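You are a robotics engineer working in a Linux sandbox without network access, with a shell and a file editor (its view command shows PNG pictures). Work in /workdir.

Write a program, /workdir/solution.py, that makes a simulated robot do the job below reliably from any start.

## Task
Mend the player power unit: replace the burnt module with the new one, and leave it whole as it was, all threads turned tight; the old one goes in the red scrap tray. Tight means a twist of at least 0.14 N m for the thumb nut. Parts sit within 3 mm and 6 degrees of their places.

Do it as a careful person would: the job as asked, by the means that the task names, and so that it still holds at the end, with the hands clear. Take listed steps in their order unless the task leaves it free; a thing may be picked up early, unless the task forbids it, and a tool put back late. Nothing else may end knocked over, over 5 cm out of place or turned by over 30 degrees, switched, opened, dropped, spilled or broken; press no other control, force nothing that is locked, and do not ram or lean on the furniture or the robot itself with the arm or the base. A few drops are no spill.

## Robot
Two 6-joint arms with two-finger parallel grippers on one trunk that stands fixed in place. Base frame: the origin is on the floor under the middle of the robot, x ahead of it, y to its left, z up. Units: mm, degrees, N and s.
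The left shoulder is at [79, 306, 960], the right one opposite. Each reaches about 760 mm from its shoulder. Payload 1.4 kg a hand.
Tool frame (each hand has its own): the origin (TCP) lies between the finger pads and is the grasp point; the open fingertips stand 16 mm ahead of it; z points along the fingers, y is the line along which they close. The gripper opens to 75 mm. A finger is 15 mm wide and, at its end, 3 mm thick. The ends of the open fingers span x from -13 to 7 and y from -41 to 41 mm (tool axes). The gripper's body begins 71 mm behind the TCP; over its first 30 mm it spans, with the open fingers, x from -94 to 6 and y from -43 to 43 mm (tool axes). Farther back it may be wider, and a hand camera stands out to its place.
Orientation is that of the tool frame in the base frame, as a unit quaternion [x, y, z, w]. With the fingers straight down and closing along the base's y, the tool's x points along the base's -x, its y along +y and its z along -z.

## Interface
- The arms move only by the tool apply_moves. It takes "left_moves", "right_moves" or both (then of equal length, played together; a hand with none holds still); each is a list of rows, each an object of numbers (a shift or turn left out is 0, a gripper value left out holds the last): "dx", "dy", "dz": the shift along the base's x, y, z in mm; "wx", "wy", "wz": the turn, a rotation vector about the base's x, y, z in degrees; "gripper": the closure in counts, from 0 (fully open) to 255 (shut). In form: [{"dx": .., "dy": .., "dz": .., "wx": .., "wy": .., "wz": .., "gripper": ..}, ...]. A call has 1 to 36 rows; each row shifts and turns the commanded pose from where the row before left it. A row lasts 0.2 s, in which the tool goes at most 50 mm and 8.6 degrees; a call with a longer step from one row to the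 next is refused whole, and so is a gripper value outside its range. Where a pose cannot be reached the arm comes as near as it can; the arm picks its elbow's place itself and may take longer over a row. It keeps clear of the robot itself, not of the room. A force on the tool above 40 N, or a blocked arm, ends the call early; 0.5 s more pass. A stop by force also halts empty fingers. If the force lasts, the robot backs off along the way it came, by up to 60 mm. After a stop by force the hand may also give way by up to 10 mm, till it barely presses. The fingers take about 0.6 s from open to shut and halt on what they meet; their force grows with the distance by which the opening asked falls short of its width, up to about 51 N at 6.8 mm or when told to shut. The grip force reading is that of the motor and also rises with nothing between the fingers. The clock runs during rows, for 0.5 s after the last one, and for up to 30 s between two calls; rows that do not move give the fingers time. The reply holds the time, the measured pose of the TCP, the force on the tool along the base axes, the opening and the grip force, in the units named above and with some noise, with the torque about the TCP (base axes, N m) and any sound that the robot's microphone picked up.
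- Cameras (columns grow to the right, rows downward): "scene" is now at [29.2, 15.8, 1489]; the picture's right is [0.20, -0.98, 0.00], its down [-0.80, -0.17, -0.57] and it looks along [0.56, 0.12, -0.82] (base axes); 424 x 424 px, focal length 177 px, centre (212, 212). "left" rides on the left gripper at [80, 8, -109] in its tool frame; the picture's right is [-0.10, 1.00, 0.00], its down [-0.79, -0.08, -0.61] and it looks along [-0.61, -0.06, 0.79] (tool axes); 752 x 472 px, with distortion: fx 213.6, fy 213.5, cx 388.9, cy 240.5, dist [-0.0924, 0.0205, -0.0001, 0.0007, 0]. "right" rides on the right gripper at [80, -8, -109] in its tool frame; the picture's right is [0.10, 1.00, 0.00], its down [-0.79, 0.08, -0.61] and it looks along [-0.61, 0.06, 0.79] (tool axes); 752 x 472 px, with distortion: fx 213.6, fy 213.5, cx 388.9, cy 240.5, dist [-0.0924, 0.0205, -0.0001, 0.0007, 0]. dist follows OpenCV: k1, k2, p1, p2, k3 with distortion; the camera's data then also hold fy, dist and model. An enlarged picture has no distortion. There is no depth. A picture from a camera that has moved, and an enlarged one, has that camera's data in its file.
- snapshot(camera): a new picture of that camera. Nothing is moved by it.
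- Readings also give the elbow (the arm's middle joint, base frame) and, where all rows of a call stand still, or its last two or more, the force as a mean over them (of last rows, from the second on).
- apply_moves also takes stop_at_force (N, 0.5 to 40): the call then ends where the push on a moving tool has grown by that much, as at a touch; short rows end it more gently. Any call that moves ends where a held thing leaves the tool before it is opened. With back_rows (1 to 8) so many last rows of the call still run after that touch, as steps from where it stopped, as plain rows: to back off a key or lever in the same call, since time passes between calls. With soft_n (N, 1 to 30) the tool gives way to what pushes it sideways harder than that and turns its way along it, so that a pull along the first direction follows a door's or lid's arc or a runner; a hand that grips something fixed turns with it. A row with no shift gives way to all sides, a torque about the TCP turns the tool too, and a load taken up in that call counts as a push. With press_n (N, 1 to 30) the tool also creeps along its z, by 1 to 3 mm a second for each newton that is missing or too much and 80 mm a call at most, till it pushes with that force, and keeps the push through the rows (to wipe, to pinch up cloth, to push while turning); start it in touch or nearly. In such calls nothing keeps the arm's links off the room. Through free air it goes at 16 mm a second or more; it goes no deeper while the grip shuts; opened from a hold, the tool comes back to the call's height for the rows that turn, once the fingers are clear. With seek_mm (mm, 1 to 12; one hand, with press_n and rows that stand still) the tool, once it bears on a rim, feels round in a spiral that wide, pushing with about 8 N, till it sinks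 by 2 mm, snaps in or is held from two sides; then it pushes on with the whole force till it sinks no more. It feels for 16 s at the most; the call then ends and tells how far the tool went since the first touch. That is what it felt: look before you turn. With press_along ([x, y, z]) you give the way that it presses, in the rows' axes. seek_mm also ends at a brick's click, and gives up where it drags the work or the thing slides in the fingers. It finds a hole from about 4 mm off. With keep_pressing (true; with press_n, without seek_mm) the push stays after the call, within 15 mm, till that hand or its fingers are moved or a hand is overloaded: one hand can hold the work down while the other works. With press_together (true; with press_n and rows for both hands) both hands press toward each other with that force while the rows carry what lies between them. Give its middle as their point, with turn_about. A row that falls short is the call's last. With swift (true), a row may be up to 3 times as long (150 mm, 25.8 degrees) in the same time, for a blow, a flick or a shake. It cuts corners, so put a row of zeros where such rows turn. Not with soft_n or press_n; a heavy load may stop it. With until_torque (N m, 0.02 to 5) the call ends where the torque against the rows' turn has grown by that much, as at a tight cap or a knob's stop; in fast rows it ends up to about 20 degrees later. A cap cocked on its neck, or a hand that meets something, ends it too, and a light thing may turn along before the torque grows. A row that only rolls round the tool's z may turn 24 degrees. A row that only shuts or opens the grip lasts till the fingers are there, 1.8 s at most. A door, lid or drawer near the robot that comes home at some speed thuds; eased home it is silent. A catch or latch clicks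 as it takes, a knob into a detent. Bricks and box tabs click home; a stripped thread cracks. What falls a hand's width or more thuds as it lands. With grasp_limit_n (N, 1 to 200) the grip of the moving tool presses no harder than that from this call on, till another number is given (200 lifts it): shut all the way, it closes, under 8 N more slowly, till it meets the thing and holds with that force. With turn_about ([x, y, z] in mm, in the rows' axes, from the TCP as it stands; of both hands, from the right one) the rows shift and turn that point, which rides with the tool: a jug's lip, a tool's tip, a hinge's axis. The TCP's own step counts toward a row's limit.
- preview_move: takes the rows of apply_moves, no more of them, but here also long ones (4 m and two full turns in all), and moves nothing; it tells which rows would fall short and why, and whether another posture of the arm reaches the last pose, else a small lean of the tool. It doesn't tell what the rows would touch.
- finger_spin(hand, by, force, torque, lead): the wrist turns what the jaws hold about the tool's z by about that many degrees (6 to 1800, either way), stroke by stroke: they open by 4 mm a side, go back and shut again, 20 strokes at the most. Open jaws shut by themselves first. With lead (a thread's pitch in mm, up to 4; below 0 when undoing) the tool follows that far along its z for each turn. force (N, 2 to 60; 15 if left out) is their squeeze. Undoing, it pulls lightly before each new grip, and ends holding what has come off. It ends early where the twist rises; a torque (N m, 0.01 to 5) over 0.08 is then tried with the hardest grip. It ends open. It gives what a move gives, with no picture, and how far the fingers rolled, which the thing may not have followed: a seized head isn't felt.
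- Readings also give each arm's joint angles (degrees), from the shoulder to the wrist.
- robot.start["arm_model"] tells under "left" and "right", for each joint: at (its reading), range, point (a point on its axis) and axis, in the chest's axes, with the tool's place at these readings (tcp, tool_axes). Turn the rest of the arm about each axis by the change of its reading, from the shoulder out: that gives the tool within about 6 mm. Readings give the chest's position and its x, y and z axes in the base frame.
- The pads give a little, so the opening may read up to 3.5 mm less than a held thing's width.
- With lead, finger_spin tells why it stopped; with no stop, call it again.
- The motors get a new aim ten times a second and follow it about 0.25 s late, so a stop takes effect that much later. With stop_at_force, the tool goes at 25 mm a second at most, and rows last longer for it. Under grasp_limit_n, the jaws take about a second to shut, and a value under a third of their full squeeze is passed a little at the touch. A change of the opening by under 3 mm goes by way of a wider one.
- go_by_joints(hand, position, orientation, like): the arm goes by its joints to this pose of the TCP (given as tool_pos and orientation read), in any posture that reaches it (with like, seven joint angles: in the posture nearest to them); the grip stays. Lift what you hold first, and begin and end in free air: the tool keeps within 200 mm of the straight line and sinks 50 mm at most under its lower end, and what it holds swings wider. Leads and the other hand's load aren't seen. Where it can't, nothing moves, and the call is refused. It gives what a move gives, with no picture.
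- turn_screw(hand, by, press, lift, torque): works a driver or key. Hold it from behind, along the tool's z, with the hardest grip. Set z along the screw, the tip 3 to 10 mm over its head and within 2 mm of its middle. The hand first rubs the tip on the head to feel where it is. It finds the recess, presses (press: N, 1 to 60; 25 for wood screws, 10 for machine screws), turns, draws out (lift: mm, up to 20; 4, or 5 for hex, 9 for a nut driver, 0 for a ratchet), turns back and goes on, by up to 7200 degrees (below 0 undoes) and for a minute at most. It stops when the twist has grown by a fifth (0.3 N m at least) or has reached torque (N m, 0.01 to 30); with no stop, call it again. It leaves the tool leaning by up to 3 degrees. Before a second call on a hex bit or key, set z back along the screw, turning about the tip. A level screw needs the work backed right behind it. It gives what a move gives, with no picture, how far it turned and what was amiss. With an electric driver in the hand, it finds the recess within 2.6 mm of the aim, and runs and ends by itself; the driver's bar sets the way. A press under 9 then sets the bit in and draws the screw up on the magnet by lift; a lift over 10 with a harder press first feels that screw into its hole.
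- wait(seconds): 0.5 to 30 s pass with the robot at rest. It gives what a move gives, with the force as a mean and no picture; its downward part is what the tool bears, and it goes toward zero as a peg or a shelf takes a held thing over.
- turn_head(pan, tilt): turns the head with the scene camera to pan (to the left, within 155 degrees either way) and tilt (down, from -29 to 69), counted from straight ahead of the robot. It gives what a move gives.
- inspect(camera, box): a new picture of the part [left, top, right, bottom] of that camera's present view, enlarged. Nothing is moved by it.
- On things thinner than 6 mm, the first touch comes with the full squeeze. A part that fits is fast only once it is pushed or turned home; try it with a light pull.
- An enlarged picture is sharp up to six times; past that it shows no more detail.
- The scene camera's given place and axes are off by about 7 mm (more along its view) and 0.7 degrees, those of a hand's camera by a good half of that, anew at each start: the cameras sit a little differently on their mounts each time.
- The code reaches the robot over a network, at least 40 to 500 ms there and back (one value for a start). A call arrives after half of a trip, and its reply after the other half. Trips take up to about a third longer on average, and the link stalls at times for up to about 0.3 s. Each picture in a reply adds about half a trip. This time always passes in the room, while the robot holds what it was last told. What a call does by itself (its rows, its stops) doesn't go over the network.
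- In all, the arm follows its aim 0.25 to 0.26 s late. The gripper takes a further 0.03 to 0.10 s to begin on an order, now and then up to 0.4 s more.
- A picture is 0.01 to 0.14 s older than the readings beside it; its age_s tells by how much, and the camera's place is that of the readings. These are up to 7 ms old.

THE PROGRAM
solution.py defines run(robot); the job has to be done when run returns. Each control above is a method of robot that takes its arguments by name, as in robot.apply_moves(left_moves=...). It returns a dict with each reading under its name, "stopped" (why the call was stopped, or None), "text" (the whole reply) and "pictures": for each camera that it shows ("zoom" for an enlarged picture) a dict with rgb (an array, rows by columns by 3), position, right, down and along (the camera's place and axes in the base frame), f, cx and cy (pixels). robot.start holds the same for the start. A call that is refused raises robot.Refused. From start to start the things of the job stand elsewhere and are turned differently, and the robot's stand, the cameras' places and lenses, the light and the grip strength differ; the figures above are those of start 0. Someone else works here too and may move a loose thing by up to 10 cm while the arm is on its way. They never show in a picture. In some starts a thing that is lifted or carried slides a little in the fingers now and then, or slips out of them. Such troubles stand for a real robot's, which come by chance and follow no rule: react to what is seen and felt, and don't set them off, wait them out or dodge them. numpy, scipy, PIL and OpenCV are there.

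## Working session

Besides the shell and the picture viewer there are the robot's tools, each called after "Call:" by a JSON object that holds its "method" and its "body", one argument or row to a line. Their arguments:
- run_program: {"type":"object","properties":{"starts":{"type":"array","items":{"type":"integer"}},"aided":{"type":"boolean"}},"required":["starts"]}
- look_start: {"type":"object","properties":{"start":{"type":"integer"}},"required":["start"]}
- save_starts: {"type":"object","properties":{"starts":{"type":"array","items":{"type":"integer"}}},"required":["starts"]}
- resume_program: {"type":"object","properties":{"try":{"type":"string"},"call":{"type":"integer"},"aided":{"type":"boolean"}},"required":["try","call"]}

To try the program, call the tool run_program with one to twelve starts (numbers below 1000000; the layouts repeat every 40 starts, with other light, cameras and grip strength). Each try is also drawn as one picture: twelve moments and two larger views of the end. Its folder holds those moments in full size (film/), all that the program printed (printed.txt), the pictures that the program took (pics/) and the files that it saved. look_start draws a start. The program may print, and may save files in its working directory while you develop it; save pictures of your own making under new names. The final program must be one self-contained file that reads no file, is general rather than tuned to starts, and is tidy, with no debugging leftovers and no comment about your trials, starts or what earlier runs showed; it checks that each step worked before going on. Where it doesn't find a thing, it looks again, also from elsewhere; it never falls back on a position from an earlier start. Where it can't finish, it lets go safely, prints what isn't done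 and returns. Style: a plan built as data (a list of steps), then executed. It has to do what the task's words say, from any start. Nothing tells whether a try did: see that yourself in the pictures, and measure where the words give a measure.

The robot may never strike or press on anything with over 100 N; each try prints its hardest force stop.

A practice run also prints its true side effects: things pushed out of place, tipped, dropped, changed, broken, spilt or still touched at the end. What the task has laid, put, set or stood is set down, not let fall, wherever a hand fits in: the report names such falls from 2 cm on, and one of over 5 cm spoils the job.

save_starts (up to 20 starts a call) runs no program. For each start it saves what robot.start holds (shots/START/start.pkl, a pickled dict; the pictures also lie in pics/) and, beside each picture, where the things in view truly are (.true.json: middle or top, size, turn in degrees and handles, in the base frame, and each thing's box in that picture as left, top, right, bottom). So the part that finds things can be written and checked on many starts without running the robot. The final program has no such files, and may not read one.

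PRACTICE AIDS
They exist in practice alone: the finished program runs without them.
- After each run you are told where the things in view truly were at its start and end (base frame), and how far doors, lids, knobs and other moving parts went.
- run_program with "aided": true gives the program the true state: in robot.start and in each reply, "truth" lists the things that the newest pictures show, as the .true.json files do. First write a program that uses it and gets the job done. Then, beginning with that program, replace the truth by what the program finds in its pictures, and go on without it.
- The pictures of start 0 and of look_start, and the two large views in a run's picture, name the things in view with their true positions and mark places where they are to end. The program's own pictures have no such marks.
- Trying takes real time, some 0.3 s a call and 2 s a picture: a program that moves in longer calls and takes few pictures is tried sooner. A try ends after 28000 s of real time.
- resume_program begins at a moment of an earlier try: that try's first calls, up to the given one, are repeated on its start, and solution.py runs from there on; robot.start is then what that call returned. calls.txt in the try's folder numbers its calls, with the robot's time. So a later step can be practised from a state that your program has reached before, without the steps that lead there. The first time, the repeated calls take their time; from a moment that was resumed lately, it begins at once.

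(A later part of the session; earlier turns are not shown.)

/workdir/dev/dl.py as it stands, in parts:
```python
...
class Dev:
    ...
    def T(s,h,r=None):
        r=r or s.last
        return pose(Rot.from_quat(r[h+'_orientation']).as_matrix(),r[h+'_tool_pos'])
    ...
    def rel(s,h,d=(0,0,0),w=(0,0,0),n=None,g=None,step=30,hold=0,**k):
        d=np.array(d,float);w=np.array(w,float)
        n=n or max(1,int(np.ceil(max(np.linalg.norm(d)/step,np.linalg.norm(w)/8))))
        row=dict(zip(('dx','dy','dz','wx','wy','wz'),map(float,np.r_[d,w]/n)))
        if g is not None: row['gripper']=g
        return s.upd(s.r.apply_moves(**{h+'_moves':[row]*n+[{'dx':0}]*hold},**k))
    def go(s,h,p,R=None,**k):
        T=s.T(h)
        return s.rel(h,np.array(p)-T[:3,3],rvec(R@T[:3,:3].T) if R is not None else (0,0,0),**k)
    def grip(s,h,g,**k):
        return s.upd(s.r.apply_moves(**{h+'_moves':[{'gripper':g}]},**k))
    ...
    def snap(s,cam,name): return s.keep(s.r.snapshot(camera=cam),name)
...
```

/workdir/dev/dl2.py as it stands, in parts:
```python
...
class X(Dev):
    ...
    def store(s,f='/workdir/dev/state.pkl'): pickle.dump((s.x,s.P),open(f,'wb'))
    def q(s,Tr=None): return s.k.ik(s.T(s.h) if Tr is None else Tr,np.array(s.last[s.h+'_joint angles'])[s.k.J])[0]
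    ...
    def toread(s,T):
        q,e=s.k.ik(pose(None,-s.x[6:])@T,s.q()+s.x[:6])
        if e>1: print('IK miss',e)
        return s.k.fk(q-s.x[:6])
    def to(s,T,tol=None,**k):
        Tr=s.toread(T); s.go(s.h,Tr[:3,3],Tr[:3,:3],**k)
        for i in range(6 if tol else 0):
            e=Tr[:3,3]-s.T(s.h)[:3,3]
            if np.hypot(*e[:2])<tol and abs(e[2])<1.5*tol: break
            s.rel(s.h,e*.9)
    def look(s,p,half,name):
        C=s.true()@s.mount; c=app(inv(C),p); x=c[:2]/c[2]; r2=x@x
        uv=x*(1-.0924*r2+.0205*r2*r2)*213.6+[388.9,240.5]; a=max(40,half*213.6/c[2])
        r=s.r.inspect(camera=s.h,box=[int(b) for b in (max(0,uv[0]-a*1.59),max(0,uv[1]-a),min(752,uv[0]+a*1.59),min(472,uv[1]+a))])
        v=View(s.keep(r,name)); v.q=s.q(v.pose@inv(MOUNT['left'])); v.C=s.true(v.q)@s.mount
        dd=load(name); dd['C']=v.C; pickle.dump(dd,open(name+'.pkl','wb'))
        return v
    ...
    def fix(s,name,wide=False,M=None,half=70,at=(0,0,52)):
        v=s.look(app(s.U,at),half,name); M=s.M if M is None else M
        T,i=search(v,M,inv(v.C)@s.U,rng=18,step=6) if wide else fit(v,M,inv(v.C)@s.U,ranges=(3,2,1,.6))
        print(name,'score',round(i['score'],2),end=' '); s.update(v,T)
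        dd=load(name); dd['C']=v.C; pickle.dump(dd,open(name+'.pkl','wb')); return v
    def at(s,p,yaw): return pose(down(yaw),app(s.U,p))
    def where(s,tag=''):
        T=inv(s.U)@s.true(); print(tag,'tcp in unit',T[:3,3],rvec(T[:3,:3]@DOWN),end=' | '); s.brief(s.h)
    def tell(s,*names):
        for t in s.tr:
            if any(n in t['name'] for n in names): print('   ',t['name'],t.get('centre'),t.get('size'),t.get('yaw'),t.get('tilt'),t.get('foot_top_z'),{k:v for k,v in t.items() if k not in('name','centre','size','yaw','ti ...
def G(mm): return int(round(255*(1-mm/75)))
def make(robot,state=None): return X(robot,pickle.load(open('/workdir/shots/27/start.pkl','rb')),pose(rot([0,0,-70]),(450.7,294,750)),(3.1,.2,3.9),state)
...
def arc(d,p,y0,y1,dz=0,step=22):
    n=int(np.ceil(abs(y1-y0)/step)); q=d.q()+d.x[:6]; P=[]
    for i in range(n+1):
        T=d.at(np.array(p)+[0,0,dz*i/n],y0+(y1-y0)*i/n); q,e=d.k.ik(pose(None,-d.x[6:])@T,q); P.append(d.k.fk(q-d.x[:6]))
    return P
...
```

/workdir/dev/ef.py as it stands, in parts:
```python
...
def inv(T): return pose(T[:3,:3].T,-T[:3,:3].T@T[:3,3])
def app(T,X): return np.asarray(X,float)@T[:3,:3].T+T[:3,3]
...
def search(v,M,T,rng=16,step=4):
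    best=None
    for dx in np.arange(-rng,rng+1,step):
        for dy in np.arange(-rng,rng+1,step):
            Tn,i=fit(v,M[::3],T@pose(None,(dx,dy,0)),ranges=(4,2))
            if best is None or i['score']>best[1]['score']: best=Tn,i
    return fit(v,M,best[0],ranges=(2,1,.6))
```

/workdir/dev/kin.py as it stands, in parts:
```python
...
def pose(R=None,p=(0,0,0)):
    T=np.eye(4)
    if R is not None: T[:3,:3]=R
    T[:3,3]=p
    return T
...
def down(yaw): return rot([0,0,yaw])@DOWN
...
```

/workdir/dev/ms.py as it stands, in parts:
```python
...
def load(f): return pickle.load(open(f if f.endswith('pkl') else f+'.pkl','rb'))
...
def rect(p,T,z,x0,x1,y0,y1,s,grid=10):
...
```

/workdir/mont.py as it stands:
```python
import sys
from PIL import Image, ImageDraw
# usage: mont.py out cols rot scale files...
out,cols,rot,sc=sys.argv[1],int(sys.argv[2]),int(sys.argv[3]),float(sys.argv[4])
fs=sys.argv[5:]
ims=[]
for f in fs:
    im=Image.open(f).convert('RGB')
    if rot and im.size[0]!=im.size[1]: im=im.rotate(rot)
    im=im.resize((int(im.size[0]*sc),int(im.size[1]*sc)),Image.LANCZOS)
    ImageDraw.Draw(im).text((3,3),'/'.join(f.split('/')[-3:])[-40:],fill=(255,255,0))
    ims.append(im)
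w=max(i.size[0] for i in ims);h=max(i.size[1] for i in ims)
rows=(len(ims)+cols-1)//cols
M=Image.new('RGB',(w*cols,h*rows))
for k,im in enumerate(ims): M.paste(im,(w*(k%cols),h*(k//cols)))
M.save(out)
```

Call:
{"method": "run_program", "body": {
  "starts": [27],
  "aided": true
}}

```text
start 27: the program crashed; ended at 10 s after 10 calls; force stops 0; side effects: none; picture: runs/011_start27/film.png
truly, at the start (base frame, mm): power unit case middle [451.0, 294.0, 780.0], turned -70.0 degrees; vented cover middle [451.0, 294.0, 793.0], turned -70.0 degrees; new module middle [464.0, 141.0, 757.0], turned 73.0 degrees; thumb nut middle [424.0, 367.0, 809.0], turned -70.0 degrees; thumb nut middle [477.0, 221.0, 809.0], turned -70.0 degrees; red scrap tray top [397.0, -35.0, 754.0], turned 7.0 degrees; scrap tray middle [397.0, -35.0, 760.0], turned 7.0 degrees; parts pad middle [515.0, -55.0, 754.0], turned -90.0 degrees; power unit leaflet middle [420.0, -326.0, 883.0], turned -92.0 degrees
truly, at the end (base frame, mm): power unit case middle [451.0, 294.0, 780.0], turned -70.0 degrees; vented cover middle [451.0, 294.0, 793.0], turned -70.0 degrees; new module middle [464.0, 141.0, 757.0], turned 73.0 degrees; thumb nut middle [424.0, 367.0, 809.0], turned -70.0 degrees; thumb nut middle [477.0, 221.0, 809.0], turned -70.0 degrees; red scrap tray top [397.0, -35.0, 754.0], turned 7.0 degrees; scrap tray middle [397.0, -35.0, 760.0], turned 7.0 degrees; parts pad middle [515.0, -55.0, 754.0], turned -90.0 degrees; tweezers leg middle [764.0, 409.0, 755.0], turned to -0.0 degrees (shut 0.0, open 4.0); steel rule middle [761.0, 278.0, 751.0], turned -172.0 degrees; player front panel middle [722.0, 172.0, 789.0], turned -5.0 degrees; desoldering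 pump middle [720.0, 578.0, 759.0], turned -34.0 degrees; red test probe middle [796.0, 354.0, 755.0], turned -155.0 degrees; large cross screwdriver middle [674.0, 126.0, 795.0], turned -178.0 degrees; black test probe middle [802.0, 335.0, 755.0], turned -155.0 degrees; red test lead middle [816.0, 345.0, 763.0]
truly, parts that move: tweezers leg turns from 0 (shut) to 4 (open) degrees: -0 at the start, -0 to -0 on the way, -0 at the end; meter dial turns from 0 (shut) to 180 (open) degrees: 90 at the start, 90 to 90 on the way, 90 at the end
a score 0.93 innov [ 0.9   0.9  -3.46  2.21 -1.51 -2.22]
b score 0.39 innov [ 2.85 -3.05 -3.93 -1.92  3.98 -0.19]
c score 0.37 innov [-3.68  0.44  2.71  0.1   0.34  0.27]
Traceback (most recent call last):
  File "solution.py", line 15, in run
    stroke(d,(sg*78,0,z),y0,y0+210,.45); z+=.45
    ~~~~~~^^^^^^^^^^^^^^^^^^^^^^^^^^^^^
  File "/workdir/dev/dl2.py", line 71, in stroke
    return d.upd(d.r.apply_moves(left_moves=rows,swift=True))
                 ~~~~~~~~~~~~~~~^^^^^^^^^^^^^^^^^^^^^^^^^^^^
Refused: row 15 steps farther than a row can; nothing moved
```

```bash
cd /workdir; d=$(ls -d runs/*|tail -1); cut -c1-250 $d/printed.txt | sed 's/left \[[^]]*\] rv \[[^]]*\]//' | head -42
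```

```text
a score 0.93 innov [ 0.9   0.9  -3.46  2.21 -1.51 -2.22]
b score 0.39 innov [ 2.85 -3.05 -3.93 -1.92  3.98 -0.19]
c score 0.37 innov [-3.68  0.44  2.71  0.1   0.34  0.27]
Traceback (most recent call last):
  File "solution.py", line 15, in run
    stroke(d,(sg*78,0,z),y0,y0+210,.45); z+=.45
    ~~~~~~^^^^^^^^^^^^^^^^^^^^^^^^^^^^^
  File "/workdir/dev/dl2.py", line 71, in stroke
    return d.upd(d.r.apply_moves(left_moves=rows,swift=True))
                 ~~~~~~~~~~~~~~~^^^^^^^^^^^^^^^^^^^^^^^^^^^^
Refused: row 15 steps farther than a row can; nothing moved
```

```bash
cd /workdir/dev; python3 - <<'E'
import re
s=open('dl2.py').read()
s=s.replace("q=d.q()+d.x[:6]; P=[]","q=d.q()+d.x[:6]; q[5]=y0+q[0]; P=[]")
s=s.replace("        print(name,'score'","        if i['score']<.7: T,i=search(v,M,inv(v.C)@s.U,rng=12,step=6)\n        print(name,'score'")
s=s.replace("q,e=s.k.ik(pose(None,-s.x[6:])@T,s.q()+s.x[:6])","q=s.q()+s.x[:6]; q[5]=np.degrees(np.arctan2(-T[1,0],-T[0,0]))+q[0]; q,e=s.k.ik(pose(None,-s.x[6:])@T,q)")
s=s.replace("Tr=s.toread(T); s.go(s.h,Tr[:3,3],Tr[:3,:3],**k)","""Tr=s.toread(T); yw=lambda T:np.degrees(np.arctan2(-T[1,0],-T[0,0])); dy=yw(Tr)-yw(s.T(s.h))
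        if abs(dy)>90: s.rel(s.h,w=(0,0,dy/2),n=5,swift=True)
        s.go(s.h,Tr[:3,3],Tr[:3,:3],**k)""")
open('dl2.py','w').write(s)
E
```

```text
(no output)
```

Call:
{"method": "run_program", "body": {
  "starts": [27],
  "aided": true
}}

```text
start 27: the program ran to its end; ended at 230 s after 136 calls; force stops 0; side effects: none; picture: runs/012_start27/film.png
truly, at the start (base frame, mm): power unit case middle [451.0, 294.0, 780.0], turned -70.0 degrees; vented cover middle [451.0, 294.0, 793.0], turned -70.0 degrees; new module middle [464.0, 141.0, 757.0], turned 73.0 degrees; thumb nut middle [424.0, 367.0, 809.0], turned -70.0 degrees; thumb nut middle [477.0, 221.0, 809.0], turned -70.0 degrees; red scrap tray top [397.0, -35.0, 754.0], turned 7.0 degrees; scrap tray middle [397.0, -35.0, 760.0], turned 7.0 degrees; parts pad middle [515.0, -55.0, 754.0], turned -90.0 degrees; power unit leaflet middle [420.0, -326.0, 883.0], turned -92.0 degrees
truly, at the end (base frame, mm): power unit case middle [451.0, 294.0, 780.0], turned -69.0 degrees; heat sink middle [438.0, 310.0, 781.0], turned -69.0 degrees; vented cover middle [451.0, 294.0, 793.0], turned -70.0 degrees; new module middle [464.0, 141.0, 757.0], turned 73.0 degrees; thumb nut middle [330.0, 370.0, 757.0], turned -8.0 degrees; thumb nut middle [332.0, 289.0, 757.0], turned 1.0 degrees; red scrap tray top [397.0, -35.0, 754.0], turned 7.0 degrees; scrap tray middle [397.0, -35.0, 760.0], turned 7.0 degrees; player front panel middle [722.0, 172.0, 789.0], turned -5.0 degrees; steel rule middle [761.0, 278.0, 751.0], turned -172.0 degrees; large cross screwdriver middle [674.0, 126.0, 795.0], turned -178.0 degrees; parts pad middle [515.0, -55.0, 754.0], turned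 -90.0 degrees; tweezers leg middle [764.0, 409.0, 755.0], turned to -0.0 degrees (shut 0.0, open 4.0); player top cover middle [737.0, 80.0, 765.0], turned -95.0 degrees; red test probe middle [796.0, 354.0, 755.0], turned -155.0 degrees; meter dial middle [824.0, 241.0, 797.0], turned to 90.0 degrees (shut 0.0, open 180.0)
truly, parts that move: tweezers leg turns from 0 (shut) to 4 (open) degrees: -0 at the start, -0 to -0 on the way, -0 at the end; meter dial turns from 0 (shut) to 180 (open) degrees: 90 at the start, 90 to 90 on the way, 90 at the end
6.4 tcp in unit [77.04  0.89 73.99] [ -0.31  -0.02 -40.04] |  t 200.6 left [477.6, 225.5, 825.3] rv [  -3.9    0.1 -107.6] F [0.7, -0.3, -0.1] M [0.0, -0.01, 0.02] op 31.1 0.0 stop None []
7.0 tcp in unit [78.06  3.2  75.47] [  0.08   0.24 -39.78] |  t 208.4 left [480.1, 225.4, 826.7] rv [  -3.3    0.1 -107.4] F [-0.6, 0.0, 0.6] M [-0.01, -0.01, 0.0] op 31.2 0.1 stop None []
e1_11 score 0.94 innov [-0.27  0.4   0.55  0.02 -0.08 -0.04]
    power unit case [451.0, 294.0, 780.0] [176.0, 92.0, 61.0] -69.0 0 [750.0, 811.0] {}
    thumb nut [330.0, 370.0, 757.0] [22.0, 21.0, 14.0] -8.0 0 [750.0, 764.0] {}
    thumb nut [478.0, 221.0, 814.0] [22.0, 21.0, 14.0] -110.0 0 [807.0, 821.0] {}
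 tcp in unit [77.82 -0.88 73.56] [  0.43  -0.21 -40.75] |  t 214.9 left [476.5, 223.8, 824.3] rv [  -3.3   -0.5 -108.4] F [-0.2, 0.0, 0.8] M [0.01, -0.02, -0.01] op 20.8 9.9 stop None []
 tcp in unit [76.61 -1.5  94.12] [ -0.25  -0.25 -40.61] |  t 216.5 left [475.4, 224.7, 845.1] rv [  -4.    -0.1 -108.2] F [-0.5, -0.2, 0.6] M [0.0, 0.02, 0.02] op 20.8 10.1 stop None []
f1 score 0.96 innov [-0.09 -0.99 -0.16  0.03 -0.05 -0.3 ]
    power unit case [451.0, 294.0, 780.0] [176.0, 92.0, 61.0] -69.0 0 [750.0, 811.0] {}
    thumb nut [330.0, 370.0, 757.0] [22.0, 21.0, 14.0] -8.0 0 [750.0, 764.0] {}
    thumb nut [476.0, 221.0, 834.0] [22.0, 21.0, 14.0] -110.0 1 [827.0, 841.0] {}
    thumb nut [330.0, 370.0, 757.0] [22.0, 21.0, 14.0] -8.0 0 [750.0, 764.0] {}
    thumb nut [332.0, 289.0, 766.0] [22.0, 21.0, 14.0] 1.0 1 [759.0, 774.0] {}
down tcp in unit [ -38.45 -114.59   16.09] [ 0.28 -0.45 70.33] |  t 226.1 left [331.9, 288.9, 770.6] rv [-2.4  1.5  2.9] F [-0.4, -0.3, -0.6] M [0.01, -0.04, -0.03] op 20.8 9.8 stop stopped in row 7 (left hand): the force on the tool changed by as much as was asked; the commanded pose now lies on the row's line, as far along as the tool got ["stopped in row 7 (left hand): the force on the tool changed by as much as was asked; the commanded pose now lies on the row's line, as far along as the tool got"]
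    thumb nut [330.0, 370.0, 757.0] [22.0, 21.0, 14.0] -8.0 0 [750.0, 764.0] {}
    thumb nut [332.0, 289.0, 757.0] [22.0, 21.0, 14.0] 1.0 1 [750.0, 764.0] {}
i score 0.95 innov [ 1.6   0.55  0.69 -0.31  0.19 -0.31]
    power unit case [451.0, 294.0, 780.0] [176.0, 92.0, 61.0] -69.0 0 [750.0, 811.0] {}
    thumb nut [330.0, 370.0, 757.0] [22.0, 21.0, 14.0] -8.0 0 [750.0, 764.0] {}
    thumb nut [332.0, 289.0, 757.0] [22.0, 21.0, 14.0] 1.0 0 [750.0, 764.0] {}
```

```bash
cd /workdir; d=$(ls -d runs/*|tail -1); cut -c1-250 $d/printed.txt | sed 's/left \[[^]]*\] rv \[[^]]*\]//' | head -42
```

```text
a score 0.92 innov [ 0.86  1.34 -3.5   2.22 -1.47 -2.18]
b score 0.75 innov [-1.33 -3.39  0.21 -0.25 -0.57 -0.08]
c score 0.65 innov [ 0.24  0.58 -0.39 -0.02 -0.04 -0.03]
6.4 tcp in unit [-78.69  -0.19  68.38] [ -0.73   0.02 -29.79] |  t 17.2  F [0.5, -0.7, 0.0] M [0.0, -0.02, 0.0] op 30.9 0.1 stop None []
6.5 tcp in unit [-77.21   1.36  71.47] [  0.14   0.2  -29.85] |  t 25.0  F [2.0, 0.1, 0.2] M [0.0, -0.02, 0.04] op 31.1 0.0 stop None []
5.6 tcp in unit [-79.31   0.41  71.43] [  0.    -0.02 -30.01] |  t 31.5  F [0.9, -0.9, 0.3] M [0.02, 0.01, -0.02] op 31.0 0.1 stop None []
6.1 tcp in unit [-77.24   0.75  71.14] [ -0.12   0.15 -29.69] |  t 37.8  F [0.6, -0.9, 0.9] M [0.02, 0.01, 0.0] op 30.9 0.1 stop None []
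e-1_3 score 0.68 innov [-0.18  0.48 -0.26  0.01  0.   -0.01]
    power unit case [451.0, 294.0, 780.0] [176.0, 92.0, 61.0] -70.0 0 [750.0, 811.0] {}
    thumb nut [424.0, 368.0, 811.0] [22.0, 21.0, 14.0] 37.0 0 [804.0, 818.0] {}
    thumb nut [478.0, 221.0, 809.0] [22.0, 21.0, 14.0] -70.0 0 [802.0, 816.0] {}
8.5 tcp in unit [-77.62   0.34  70.35] [  0.18   0.12 -30.15] |  t 47.7  F [1.8, 0.3, -0.3] M [-0.02, 0.02, 0.02] op 30.6 0.1 stop None []
6.0 tcp in unit [-78.08  -0.23  72.74] [ -0.14  -0.24 -29.93] |  t 54.0  F [1.2, -0.1, 0.0] M [-0.01, 0.0, 0.0] op 31.1 0.1 stop None []
6.3 tcp in unit [-77.45   1.93  74.78] [ -0.07   0.08 -29.92] |  t 61.1  F [1.2, 0.6, 0.0] M [0.03, 0.04, 0.01] op 31.2 0.0 stop None []
6.1 tcp in unit [-77.81   0.42  74.  ] [  0.12   0.21 -29.99] |  t 68.1  F [1.5, 0.5, -0.2] M [0.01, 0.02, 0.0] op 31.2 0.0 stop None []
e-1_7 score 0.69 innov [ 0.03  0.23  0.   -0.02  0.07 -0.07]
    power unit case [451.0, 295.0, 780.0] [176.0, 92.0, 61.0] -70.0 0 [750.0, 811.0] {}
    thumb nut [423.0, 368.0, 813.0] [22.0, 21.0, 14.0] 143.0 0 [806.0, 820.0] {}
    thumb nut [478.0, 221.0, 809.0] [22.0, 21.0, 14.0] -70.0 0 [802.0, 816.0] {}
4.7 tcp in unit [-78.74  -0.32  73.87] [  0.19  -0.12 -30.34] |  t 75.2  F [2.0, -0.3, -0.5] M [-0.02, 0.03, 0.01] op 31.0 0.1 stop None []
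6.3 tcp in unit [-77.21   0.9   74.13] [ -0.28  -0.06 -29.7 ] |  t 82.5  F [0.7, 0.2, 0.6] M [-0.01, 0.01, 0.04] op 31.1 0.1 stop None []
5.6 tcp in unit [-79.06   1.1   75.48] [  0.22   0.03 -30.01] |  t 89.7  F [2.7, 0.2, -0.1] M [0.01, -0.02, 0.05] op 31.1 0.0 stop None []
5.2 tcp in unit [-78.37   0.11  76.03] [ -0.03  -0.01 -29.86] |  t 96.0  F [1.2, -0.7, -0.3] M [-0.01, -0.01, 0.0] op 30.7 0.1 stop None []
e-1_11 score 0.7 innov [ 0.1  -0.52  0.17 -0.01  0.01 -0.11]
    power unit case [451.0, 295.0, 780.0] [176.0, 92.0, 61.0] -70.0 0 [750.0, 811.0] {}
    thumb nut [423.0, 368.0, 814.0] [22.0, 21.0, 14.0] -107.0 0 [807.0, 821.0] {}
    thumb nut [478.0, 222.0, 809.0] [22.0, 21.0, 14.0] -70.0 0 [802.0, 816.0] {}
 tcp in unit [-78.24  -0.29  74.41] [  0.19  -0.13 -30.49] |  t 100.8  F [0.9, -0.1, -0.1] M [0.01, 0.01, 0.03] op 21.0 13.1 stop None []
 tcp in unit [-78.44  -2.49  94.77] [ -0.45  -0.02 -30.66] |  t 102.4  F [-0.2, -0.8, -1.3] M [0.0, -0.01, -0.02] op 21.0 12.9 stop None []
f-1 score 0.65 innov [ 0.45  0.08  0.27  0.08 -0.11 -0.28]
    power unit case [451.0, 295.0, 780.0] [176.0, 92.0, 61.0] -69.0 0 [750.0, 811.0] {}
    thumb nut [421.0, 368.0, 834.0] [22.0, 21.0, 14.0] -109.0 1 [827.0, 842.0] {}
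    thumb nut [478.0, 222.0, 809.0] [22.0, 21.0, 14.0] -69.0 0 [802.0, 816.0] {}
    thumb nut [330.0, 370.0, 764.0] [22.0, 21.0, 14.0] -8.0 0 [756.0, 771.0] {}
    thumb nut [478.0, 222.0, 809.0] [22.0, 21.0, 14.0] -69.0 0 [802.0, 816.0] {}
down tcp in unit [-112.4   -88.77   20.89] [-0.04  0.1  70.02] |  t 111.3  F [0.8, 0.5, -0.1] M [-0.01, -0.01, -0.02] op 21.0 13.0 stop stopped in row 5 (left hand): the force on the tool changed by as mu
    thumb nut [330.0, 370.0, 760.0] [22.0, 21.0, 14.0] -8.0 0 [753.0, 767.0] {}
    thumb nut [478.0, 222.0, 809.0] [22.0, 21.0, 14.0] -69.0 0 [802.0, 816.0] {}
b score 0.97 innov [-0.94  0.58 -0.43  0.58 -0.17 -0.04]
c score 0.94 innov [ 0.06 -0.63 -0.65  0.12  0.   -0.11]
5.8 tcp in unit [76.44 -0.21 65.42] [ -0.8   -0.06 -39.57] |  t 126.0  F [0.6, 0.4, 2.3] M [0.03, 0.02, 0.04] op 30.3 0.1 stop None []
6.3 tcp in unit [78.74  1.22 71.84] [  0.18  -0.23 -40.12] |  t 133.1  F [1.8, -1.4, 0.0] M [0.03, -0.02, 0.05] op 30.4 0.0 stop None []
```

```bash
cd /workdir/dev; cp state.pkl s012.pkl; cat > ../solution.py <<'E'
import sys; sys.path.insert(0,'/workdir/dev')
from dl2 import *
def run(robot):
    d=make(robot,'/workdir/dev/s012.pkl'); h='left'
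    d.U=pose(rot([0,0,-69.5]),(450.8,294.3,750))
    d.to(d.at((0,0,110),20.5),g=0); d.fix('a'); d.look(app(d.U,(-78,0,52)),15,'a1')
    d.to(d.at((0,0,70),20.5),tol=.7); d.fix('b');d.to(d.at((0,0,69),20.5),tol=.7); d.where()
    d.grip(h,G(39)); d.where(); d.look(app(d.U,(0,0,52)),70,'c'); d.tell('cover','case')
    d.rel(h,(0,0,20),n=5); d.where(); d.look(app(d.U,(0,0,52)),80,'d'); d.tell('cover','case')
    d.rel(h,(0,0,60),n=5); d.where(); d.look(app(d.U,(0,0,52)),80,'e'); d.tell('cover','case')
    d.to(pose(down(60),(420,490,900))); d.to(pose(down(60),(420,490,812)),tol=1)
    d.rel(h,(0,0,-14),n=7,stop_at_force=5); d.where('down'); d.snap(h,'f'); d.tell('cover','case')
    d.grip(h,0); d.rel(h,(0,0,100))
    for i,(p,y) in enumerate([((0,10,120),20),((-10,0,100),-70),((10,0,100),105),((-20,-6,80),20)]):
        d.to(d.at(p,y)); d.look(app(d.U,(0,0,20)),70 if i<3 else 60,f'g{i}'); d.look(app(d.U,(-20,-6,30)),28,f'h{i}')
    d.tell('')
    d.store()
E
```

```text
(no output)
```

Call:
{"method": "resume_program", "body": {
  "try": "runs/012_start27",
  "call": 136,
  "aided": true
}}

```text
start 27: the program ran to its end; ended at 261 s after 34 calls; force stops 0; side effects: none; picture: runs/013_start27/film.png
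truly, at the start (base frame, mm): power unit case middle [451.0, 294.0, 780.0], turned -70.0 degrees; vented cover middle [451.0, 294.0, 793.0], turned -70.0 degrees; new module middle [464.0, 141.0, 757.0], turned 73.0 degrees; thumb nut middle [424.0, 367.0, 809.0], turned -70.0 degrees; thumb nut middle [477.0, 221.0, 809.0], turned -70.0 degrees; red scrap tray top [397.0, -35.0, 754.0], turned 7.0 degrees; scrap tray middle [397.0, -35.0, 760.0], turned 7.0 degrees; parts pad middle [515.0, -55.0, 754.0], turned -90.0 degrees; power unit leaflet middle [420.0, -326.0, 883.0], turned -92.0 degrees
truly, at the end (base frame, mm): power unit case middle [451.0, 294.0, 780.0], turned -69.0 degrees; heat sink middle [438.0, 310.0, 781.0], turned -69.0 degrees; vented cover middle [417.0, 490.0, 777.0], turned -30.0 degrees; new module middle [464.0, 141.0, 757.0], turned 73.0 degrees; heat sink clamp middle [438.0, 310.0, 789.0], turned -69.0 degrees; thumb nut middle [328.0, 370.0, 757.0], turned -8.0 degrees; thumb nut middle [333.0, 289.0, 757.0], turned 11.0 degrees; burnt module middle [438.0, 310.0, 771.0], turned -69.0 degrees; red scrap tray top [397.0, -35.0, 754.0], turned 7.0 degrees; scrap tray middle [397.0, -35.0, 760.0], turned 7.0 degrees; player front panel middle [722.0, 172.0, 789.0], turned -5.0 degrees; steel rule middle [761.0, 278.0, 751.0], turned -172.0 degrees; parts pad middle [515.0, -55.0, 754.0], turned -90.0 degrees; large cross screwdriver middle [674.0, 126.0, 795.0], turned -178.0 degrees; tweezers leg middle [764.0, 409.0, 755.0], turned to -0.0 degrees (shut 0.0, open 4.0); steel tweezers middle [753.0, 408.0, 751.0], turned -173.0 degrees
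truly, parts that move: tweezers leg turns from 0 (shut) to 4 (open) degrees: -0 at the start, -0 to -0 on the way, -0 at the end; meter dial turns from 0 (shut) to 180 (open) degrees: 90 at the start, 90 to 90 on the way, 90 at the end; pump plunger slides from 0 (shut) to 36 (open) mm: -0 at the start, -0 to -0 on the way, -0 at the end
[451.0, 294.0, 780.0] [176.0, 92.0, 61.0] -69.0 0 [750.0, 811.0] {}
    vented cover [450.0, 294.0, 803.0] [176.0, 98.0, 54.0] -70.0 1 [775.0, 830.0] {}
    player top cover [737.0, 80.0, 765.0] [220.0, 340.0, 30.0] -95.0 0 [750.0, 780.0] {}
 tcp in unit [ -0.15  -0.8  137.67] [-0.49  1.01 90.35] |  t 238.6 left [449.4, 292.7, 892.0] rv [-1.7  3.  23.1] F [-1.0, 0.0, -1.6] M [-0.03, -0.02, -0.02] op 43.9 34.4 stop None []
    power unit case [451.0, 294.0, 780.0] [176.0, 92.0, 61.0] -69.0 0 [750.0, 811.0] {}
    vented cover [451.0, 294.0, 863.0] [176.0, 98.0, 54.0] -70.0 1 [835.0, 891.0] {}
    player top cover [737.0, 80.0, 765.0] [220.0, 340.0, 30.0] -95.0 0 [750.0, 780.0] {}
down tcp in unit [-194.65   39.54   53.54] [  0.51  -0.23 129.87] |  t 244.8 left [419.4, 487.1, 807.6] rv [-2.   1.3 62.6] F [1.4, 0.2, 2.2] M [0.04, 0.35, -0.01] op 43.9 34.9 stop None []
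    power unit case [451.0, 294.0, 780.0] [176.0, 92.0, 61.0] -69.0 0 [750.0, 811.0] {}
    vented cover [418.0, 490.0, 778.0] [176.0, 98.0, 54.0] -30.0 0 [750.0, 805.0] {}
    power unit case [451.0, 294.0, 780.0] [176.0, 92.0, 61.0] -69.0 0 [750.0, 811.0] {}
    heat sink [438.0, 310.0, 781.0] [37.0, 25.0, 13.0] -69.0 0 [775.0, 788.0] {}
    vented cover [417.0, 490.0, 777.0] [176.0, 98.0, 54.0] -30.0 0 [750.0, 804.0] {}
    new module [464.0, 141.0, 757.0] [32.0, 20.0, 14.0] 73.0 0 [750.0, 764.0] {}
    heat sink clamp [438.0, 310.0, 789.0] [63.0, 11.0, 18.0] -69.0 0 [780.0, 798.0] {}
    thumb nut [328.0, 370.0, 757.0] [22.0, 21.0, 14.0] -8.0 0 [750.0, 764.0] {}
    burnt module [438.0, 310.0, 771.0] [32.0, 20.0, 14.0] -69.0 0 [764.0, 778.0] {}
    red scrap tray None [88.0, 78.0] 7.0 None None {'top': [397.0, -35.0, 754.0]}
    scrap tray [397.0, -35.0, 760.0] [100.0, 90.0, 20.0] 7.0 0 [750.0, 770.0] {}
    player front panel [722.0, 172.0, 789.0] [355.0, 40.0, 18.0] -5.0 0 [780.0, 798.0] {}
    steel rule [761.0, 278.0, 751.0] [100.0, 18.0, 1.0] -172.0 1 [750.0, 752.0] {}
    parts pad [515.0, -55.0, 754.0] [56.0, 44.0, 9.0] -90.0 0 [750.0, 759.0] {}
    large cross screwdriver [674.0, 126.0, 795.0] [240.0, 34.0, 29.0] -178.0 0 [780.0, 809.0] {}
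    tweezers leg [764.0, 409.0, 755.0] None None None None {'moves': 'turns', 'axis': [0.12, -0.99, 0.0], 'pivot': [806.0, 415.0, 751.0], 'now': -0.0, 'shut_open': [0.0, 4.0]}
    steel tweezers [753.0, 408.0, 751.0] [125.0, 10.0, 5.0] -173.0 2 [746.0, 755.0] {}
    red test probe [796.0, 354.0, 755.0] [100.0, 8.0, 10.0] -155.0 0 [750.0, 759.0] {}
```

```bash
cd /workdir; d=$(ls -d runs/*|tail -1); cut -c1-220 $d/printed.txt | sed 's/left \[[^]]*\] rv \[[^]]*\]//' | head -22;  python3 mont.py v.png 2 180 1 $d/a1.png $d/d.png $d/g0.png $d/g1.png $d/h3.png $d/h1.png
```

```text
a score 0.9 innov [-0.18  1.49 -0.03 -0.02  0.22  0.69]
b score 0.78 innov [0.03 1.08 0.16 0.04 0.06 0.39]
 tcp in unit [-0.31 -0.42 68.06] [ 0.06 -0.01 90.49] |  t 233.6  F [0.0, 0.8, 0.7] M [-0.02, 0.02, -0.02] op 74.7 0.1 stop None []
 tcp in unit [-0.97 -0.71 67.43] [-0.16  0.31 90.37] |  t 235.3  F [-1.0, 0.2, 1.2] M [-0.13, -0.06, -0.02] op 43.9 34.3 stop None []
    power unit case [451.0, 294.0, 780.0] [176.0, 92.0, 61.0] -69.0 0 [750.0, 811.0] {}
    vented cover [451.0, 294.0, 793.0] [176.0, 98.0, 54.0] -70.0 0 [766.0, 820.0] {}
    player top cover [737.0, 80.0, 765.0] [220.0, 340.0, 30.0] -95.0 0 [750.0, 780.0] {}
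 tcp in unit [-1.06 -2.58 77.32] [-0.49  1.01 90.35] |  t 236.9  F [0.4, 0.4, -1.7] M [-0.02, -0.04, -0.02] op 43.9 34.6 stop None []
    power unit case [451.0, 294.0, 780.0] [176.0, 92.0, 61.0] -69.0 0 [750.0, 811.0] {}
    vented cover [450.0, 294.0, 803.0] [176.0, 98.0, 54.0] -70.0 1 [775.0, 830.0] {}
    player top cover [737.0, 80.0, 765.0] [220.0, 340.0, 30.0] -95.0 0 [750.0, 780.0] {}
 tcp in unit [ -0.15  -0.8  137.67] [-0.49  1.01 90.35] |  t 238.6  F [-1.0, 0.0, -1.6] M [-0.03, -0.02, -0.02] op 43.9 34.4 stop None []
    power unit case [451.0, 294.0, 780.0] [176.0, 92.0, 61.0] -69.0 0 [750.0, 811.0] {}
    vented cover [451.0, 294.0, 863.0] [176.0, 98.0, 54.0] -70.0 1 [835.0, 891.0] {}
    player top cover [737.0, 80.0, 765.0] [220.0, 340.0, 30.0] -95.0 0 [750.0, 780.0] {}
down tcp in unit [-194.65   39.54   53.54] [  0.51  -0.23 129.87] |  t 244.8  F [1.4, 0.2, 2.2] M [0.04, 0.35, -0.01] op 43.9 34.9 stop None []
    power unit case [451.0, 294.0, 780.0] [176.0, 92.0, 61.0] -69.0 0 [750.0, 811.0] {}
    vented cover [418.0, 490.0, 778.0] [176.0, 98.0, 54.0] -30.0 0 [750.0, 805.0] {}
    power unit case [451.0, 294.0, 780.0] [176.0, 92.0, 61.0] -69.0 0 [750.0, 811.0] {}
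    heat sink [438.0, 310.0, 781.0] [37.0, 25.0, 13.0] -69.0 0 [775.0, 788.0] {}
    vented cover [417.0, 490.0, 777.0] [176.0, 98.0, 54.0] -30.0 0 [750.0, 804.0] {}
    new module [464.0, 141.0, 757.0] [32.0, 20.0, 14.0] 73.0 0 [750.0, 764.0] {}
```

View /workdir/v.png

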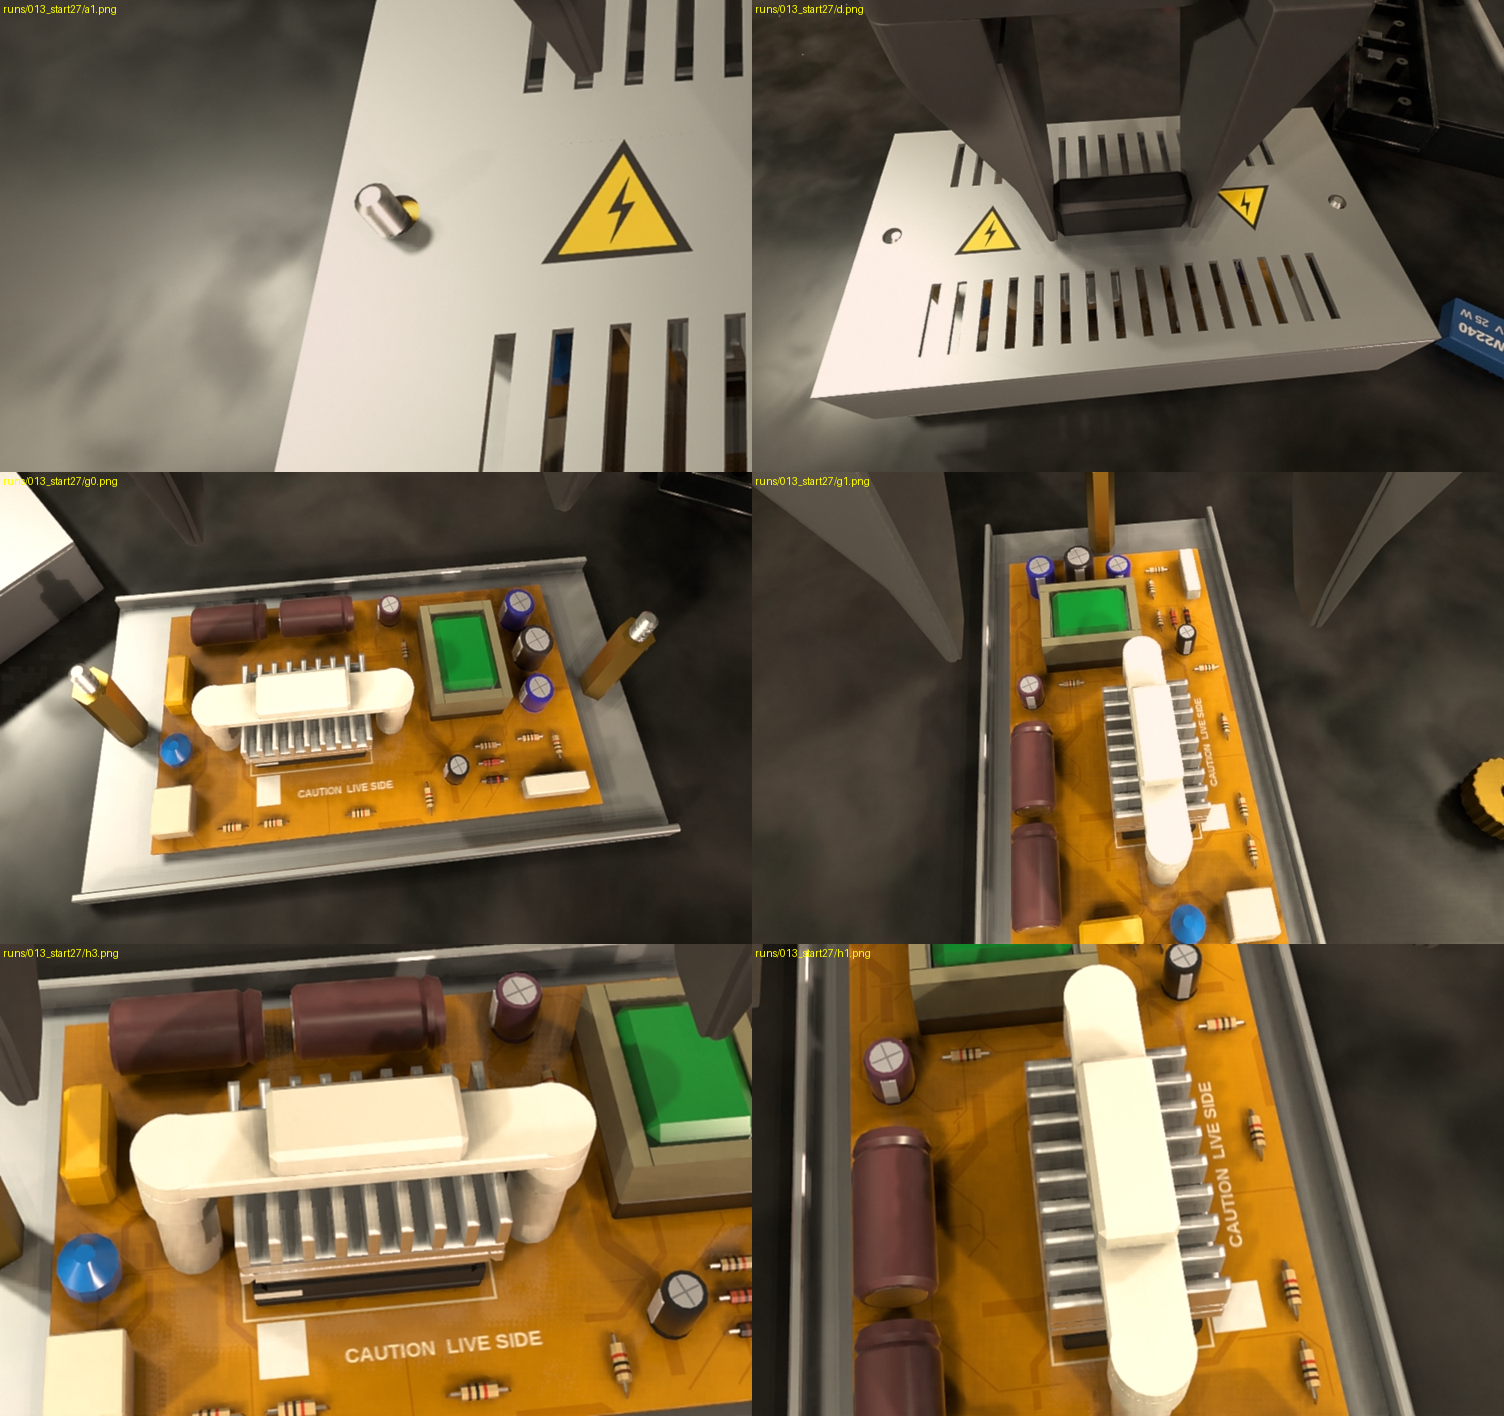

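```bash
cd /workdir/dev; cp state.pkl s013.pkl; cat > t8.py <<'E'
from ef import *
np.set_printoptions(suppress=True,precision=2,linewidth=150)
U=pose(rot([0,0,-69.3]),(450.8,294.3,750))
R='../runs/013_start27/'
ims=[]
for f in ('g0','g2'):
    d=load(R+f); p=d['pic']; p['cx']-=.5;p['cy']-=.5
    ims.append(rect(p,inv(d['C'])@U,9,-95,95,-50,50,8))
cv2.imwrite('../v.png',np.vstack(ims))
E
python3 t8.py
```

```text
(no output)
```

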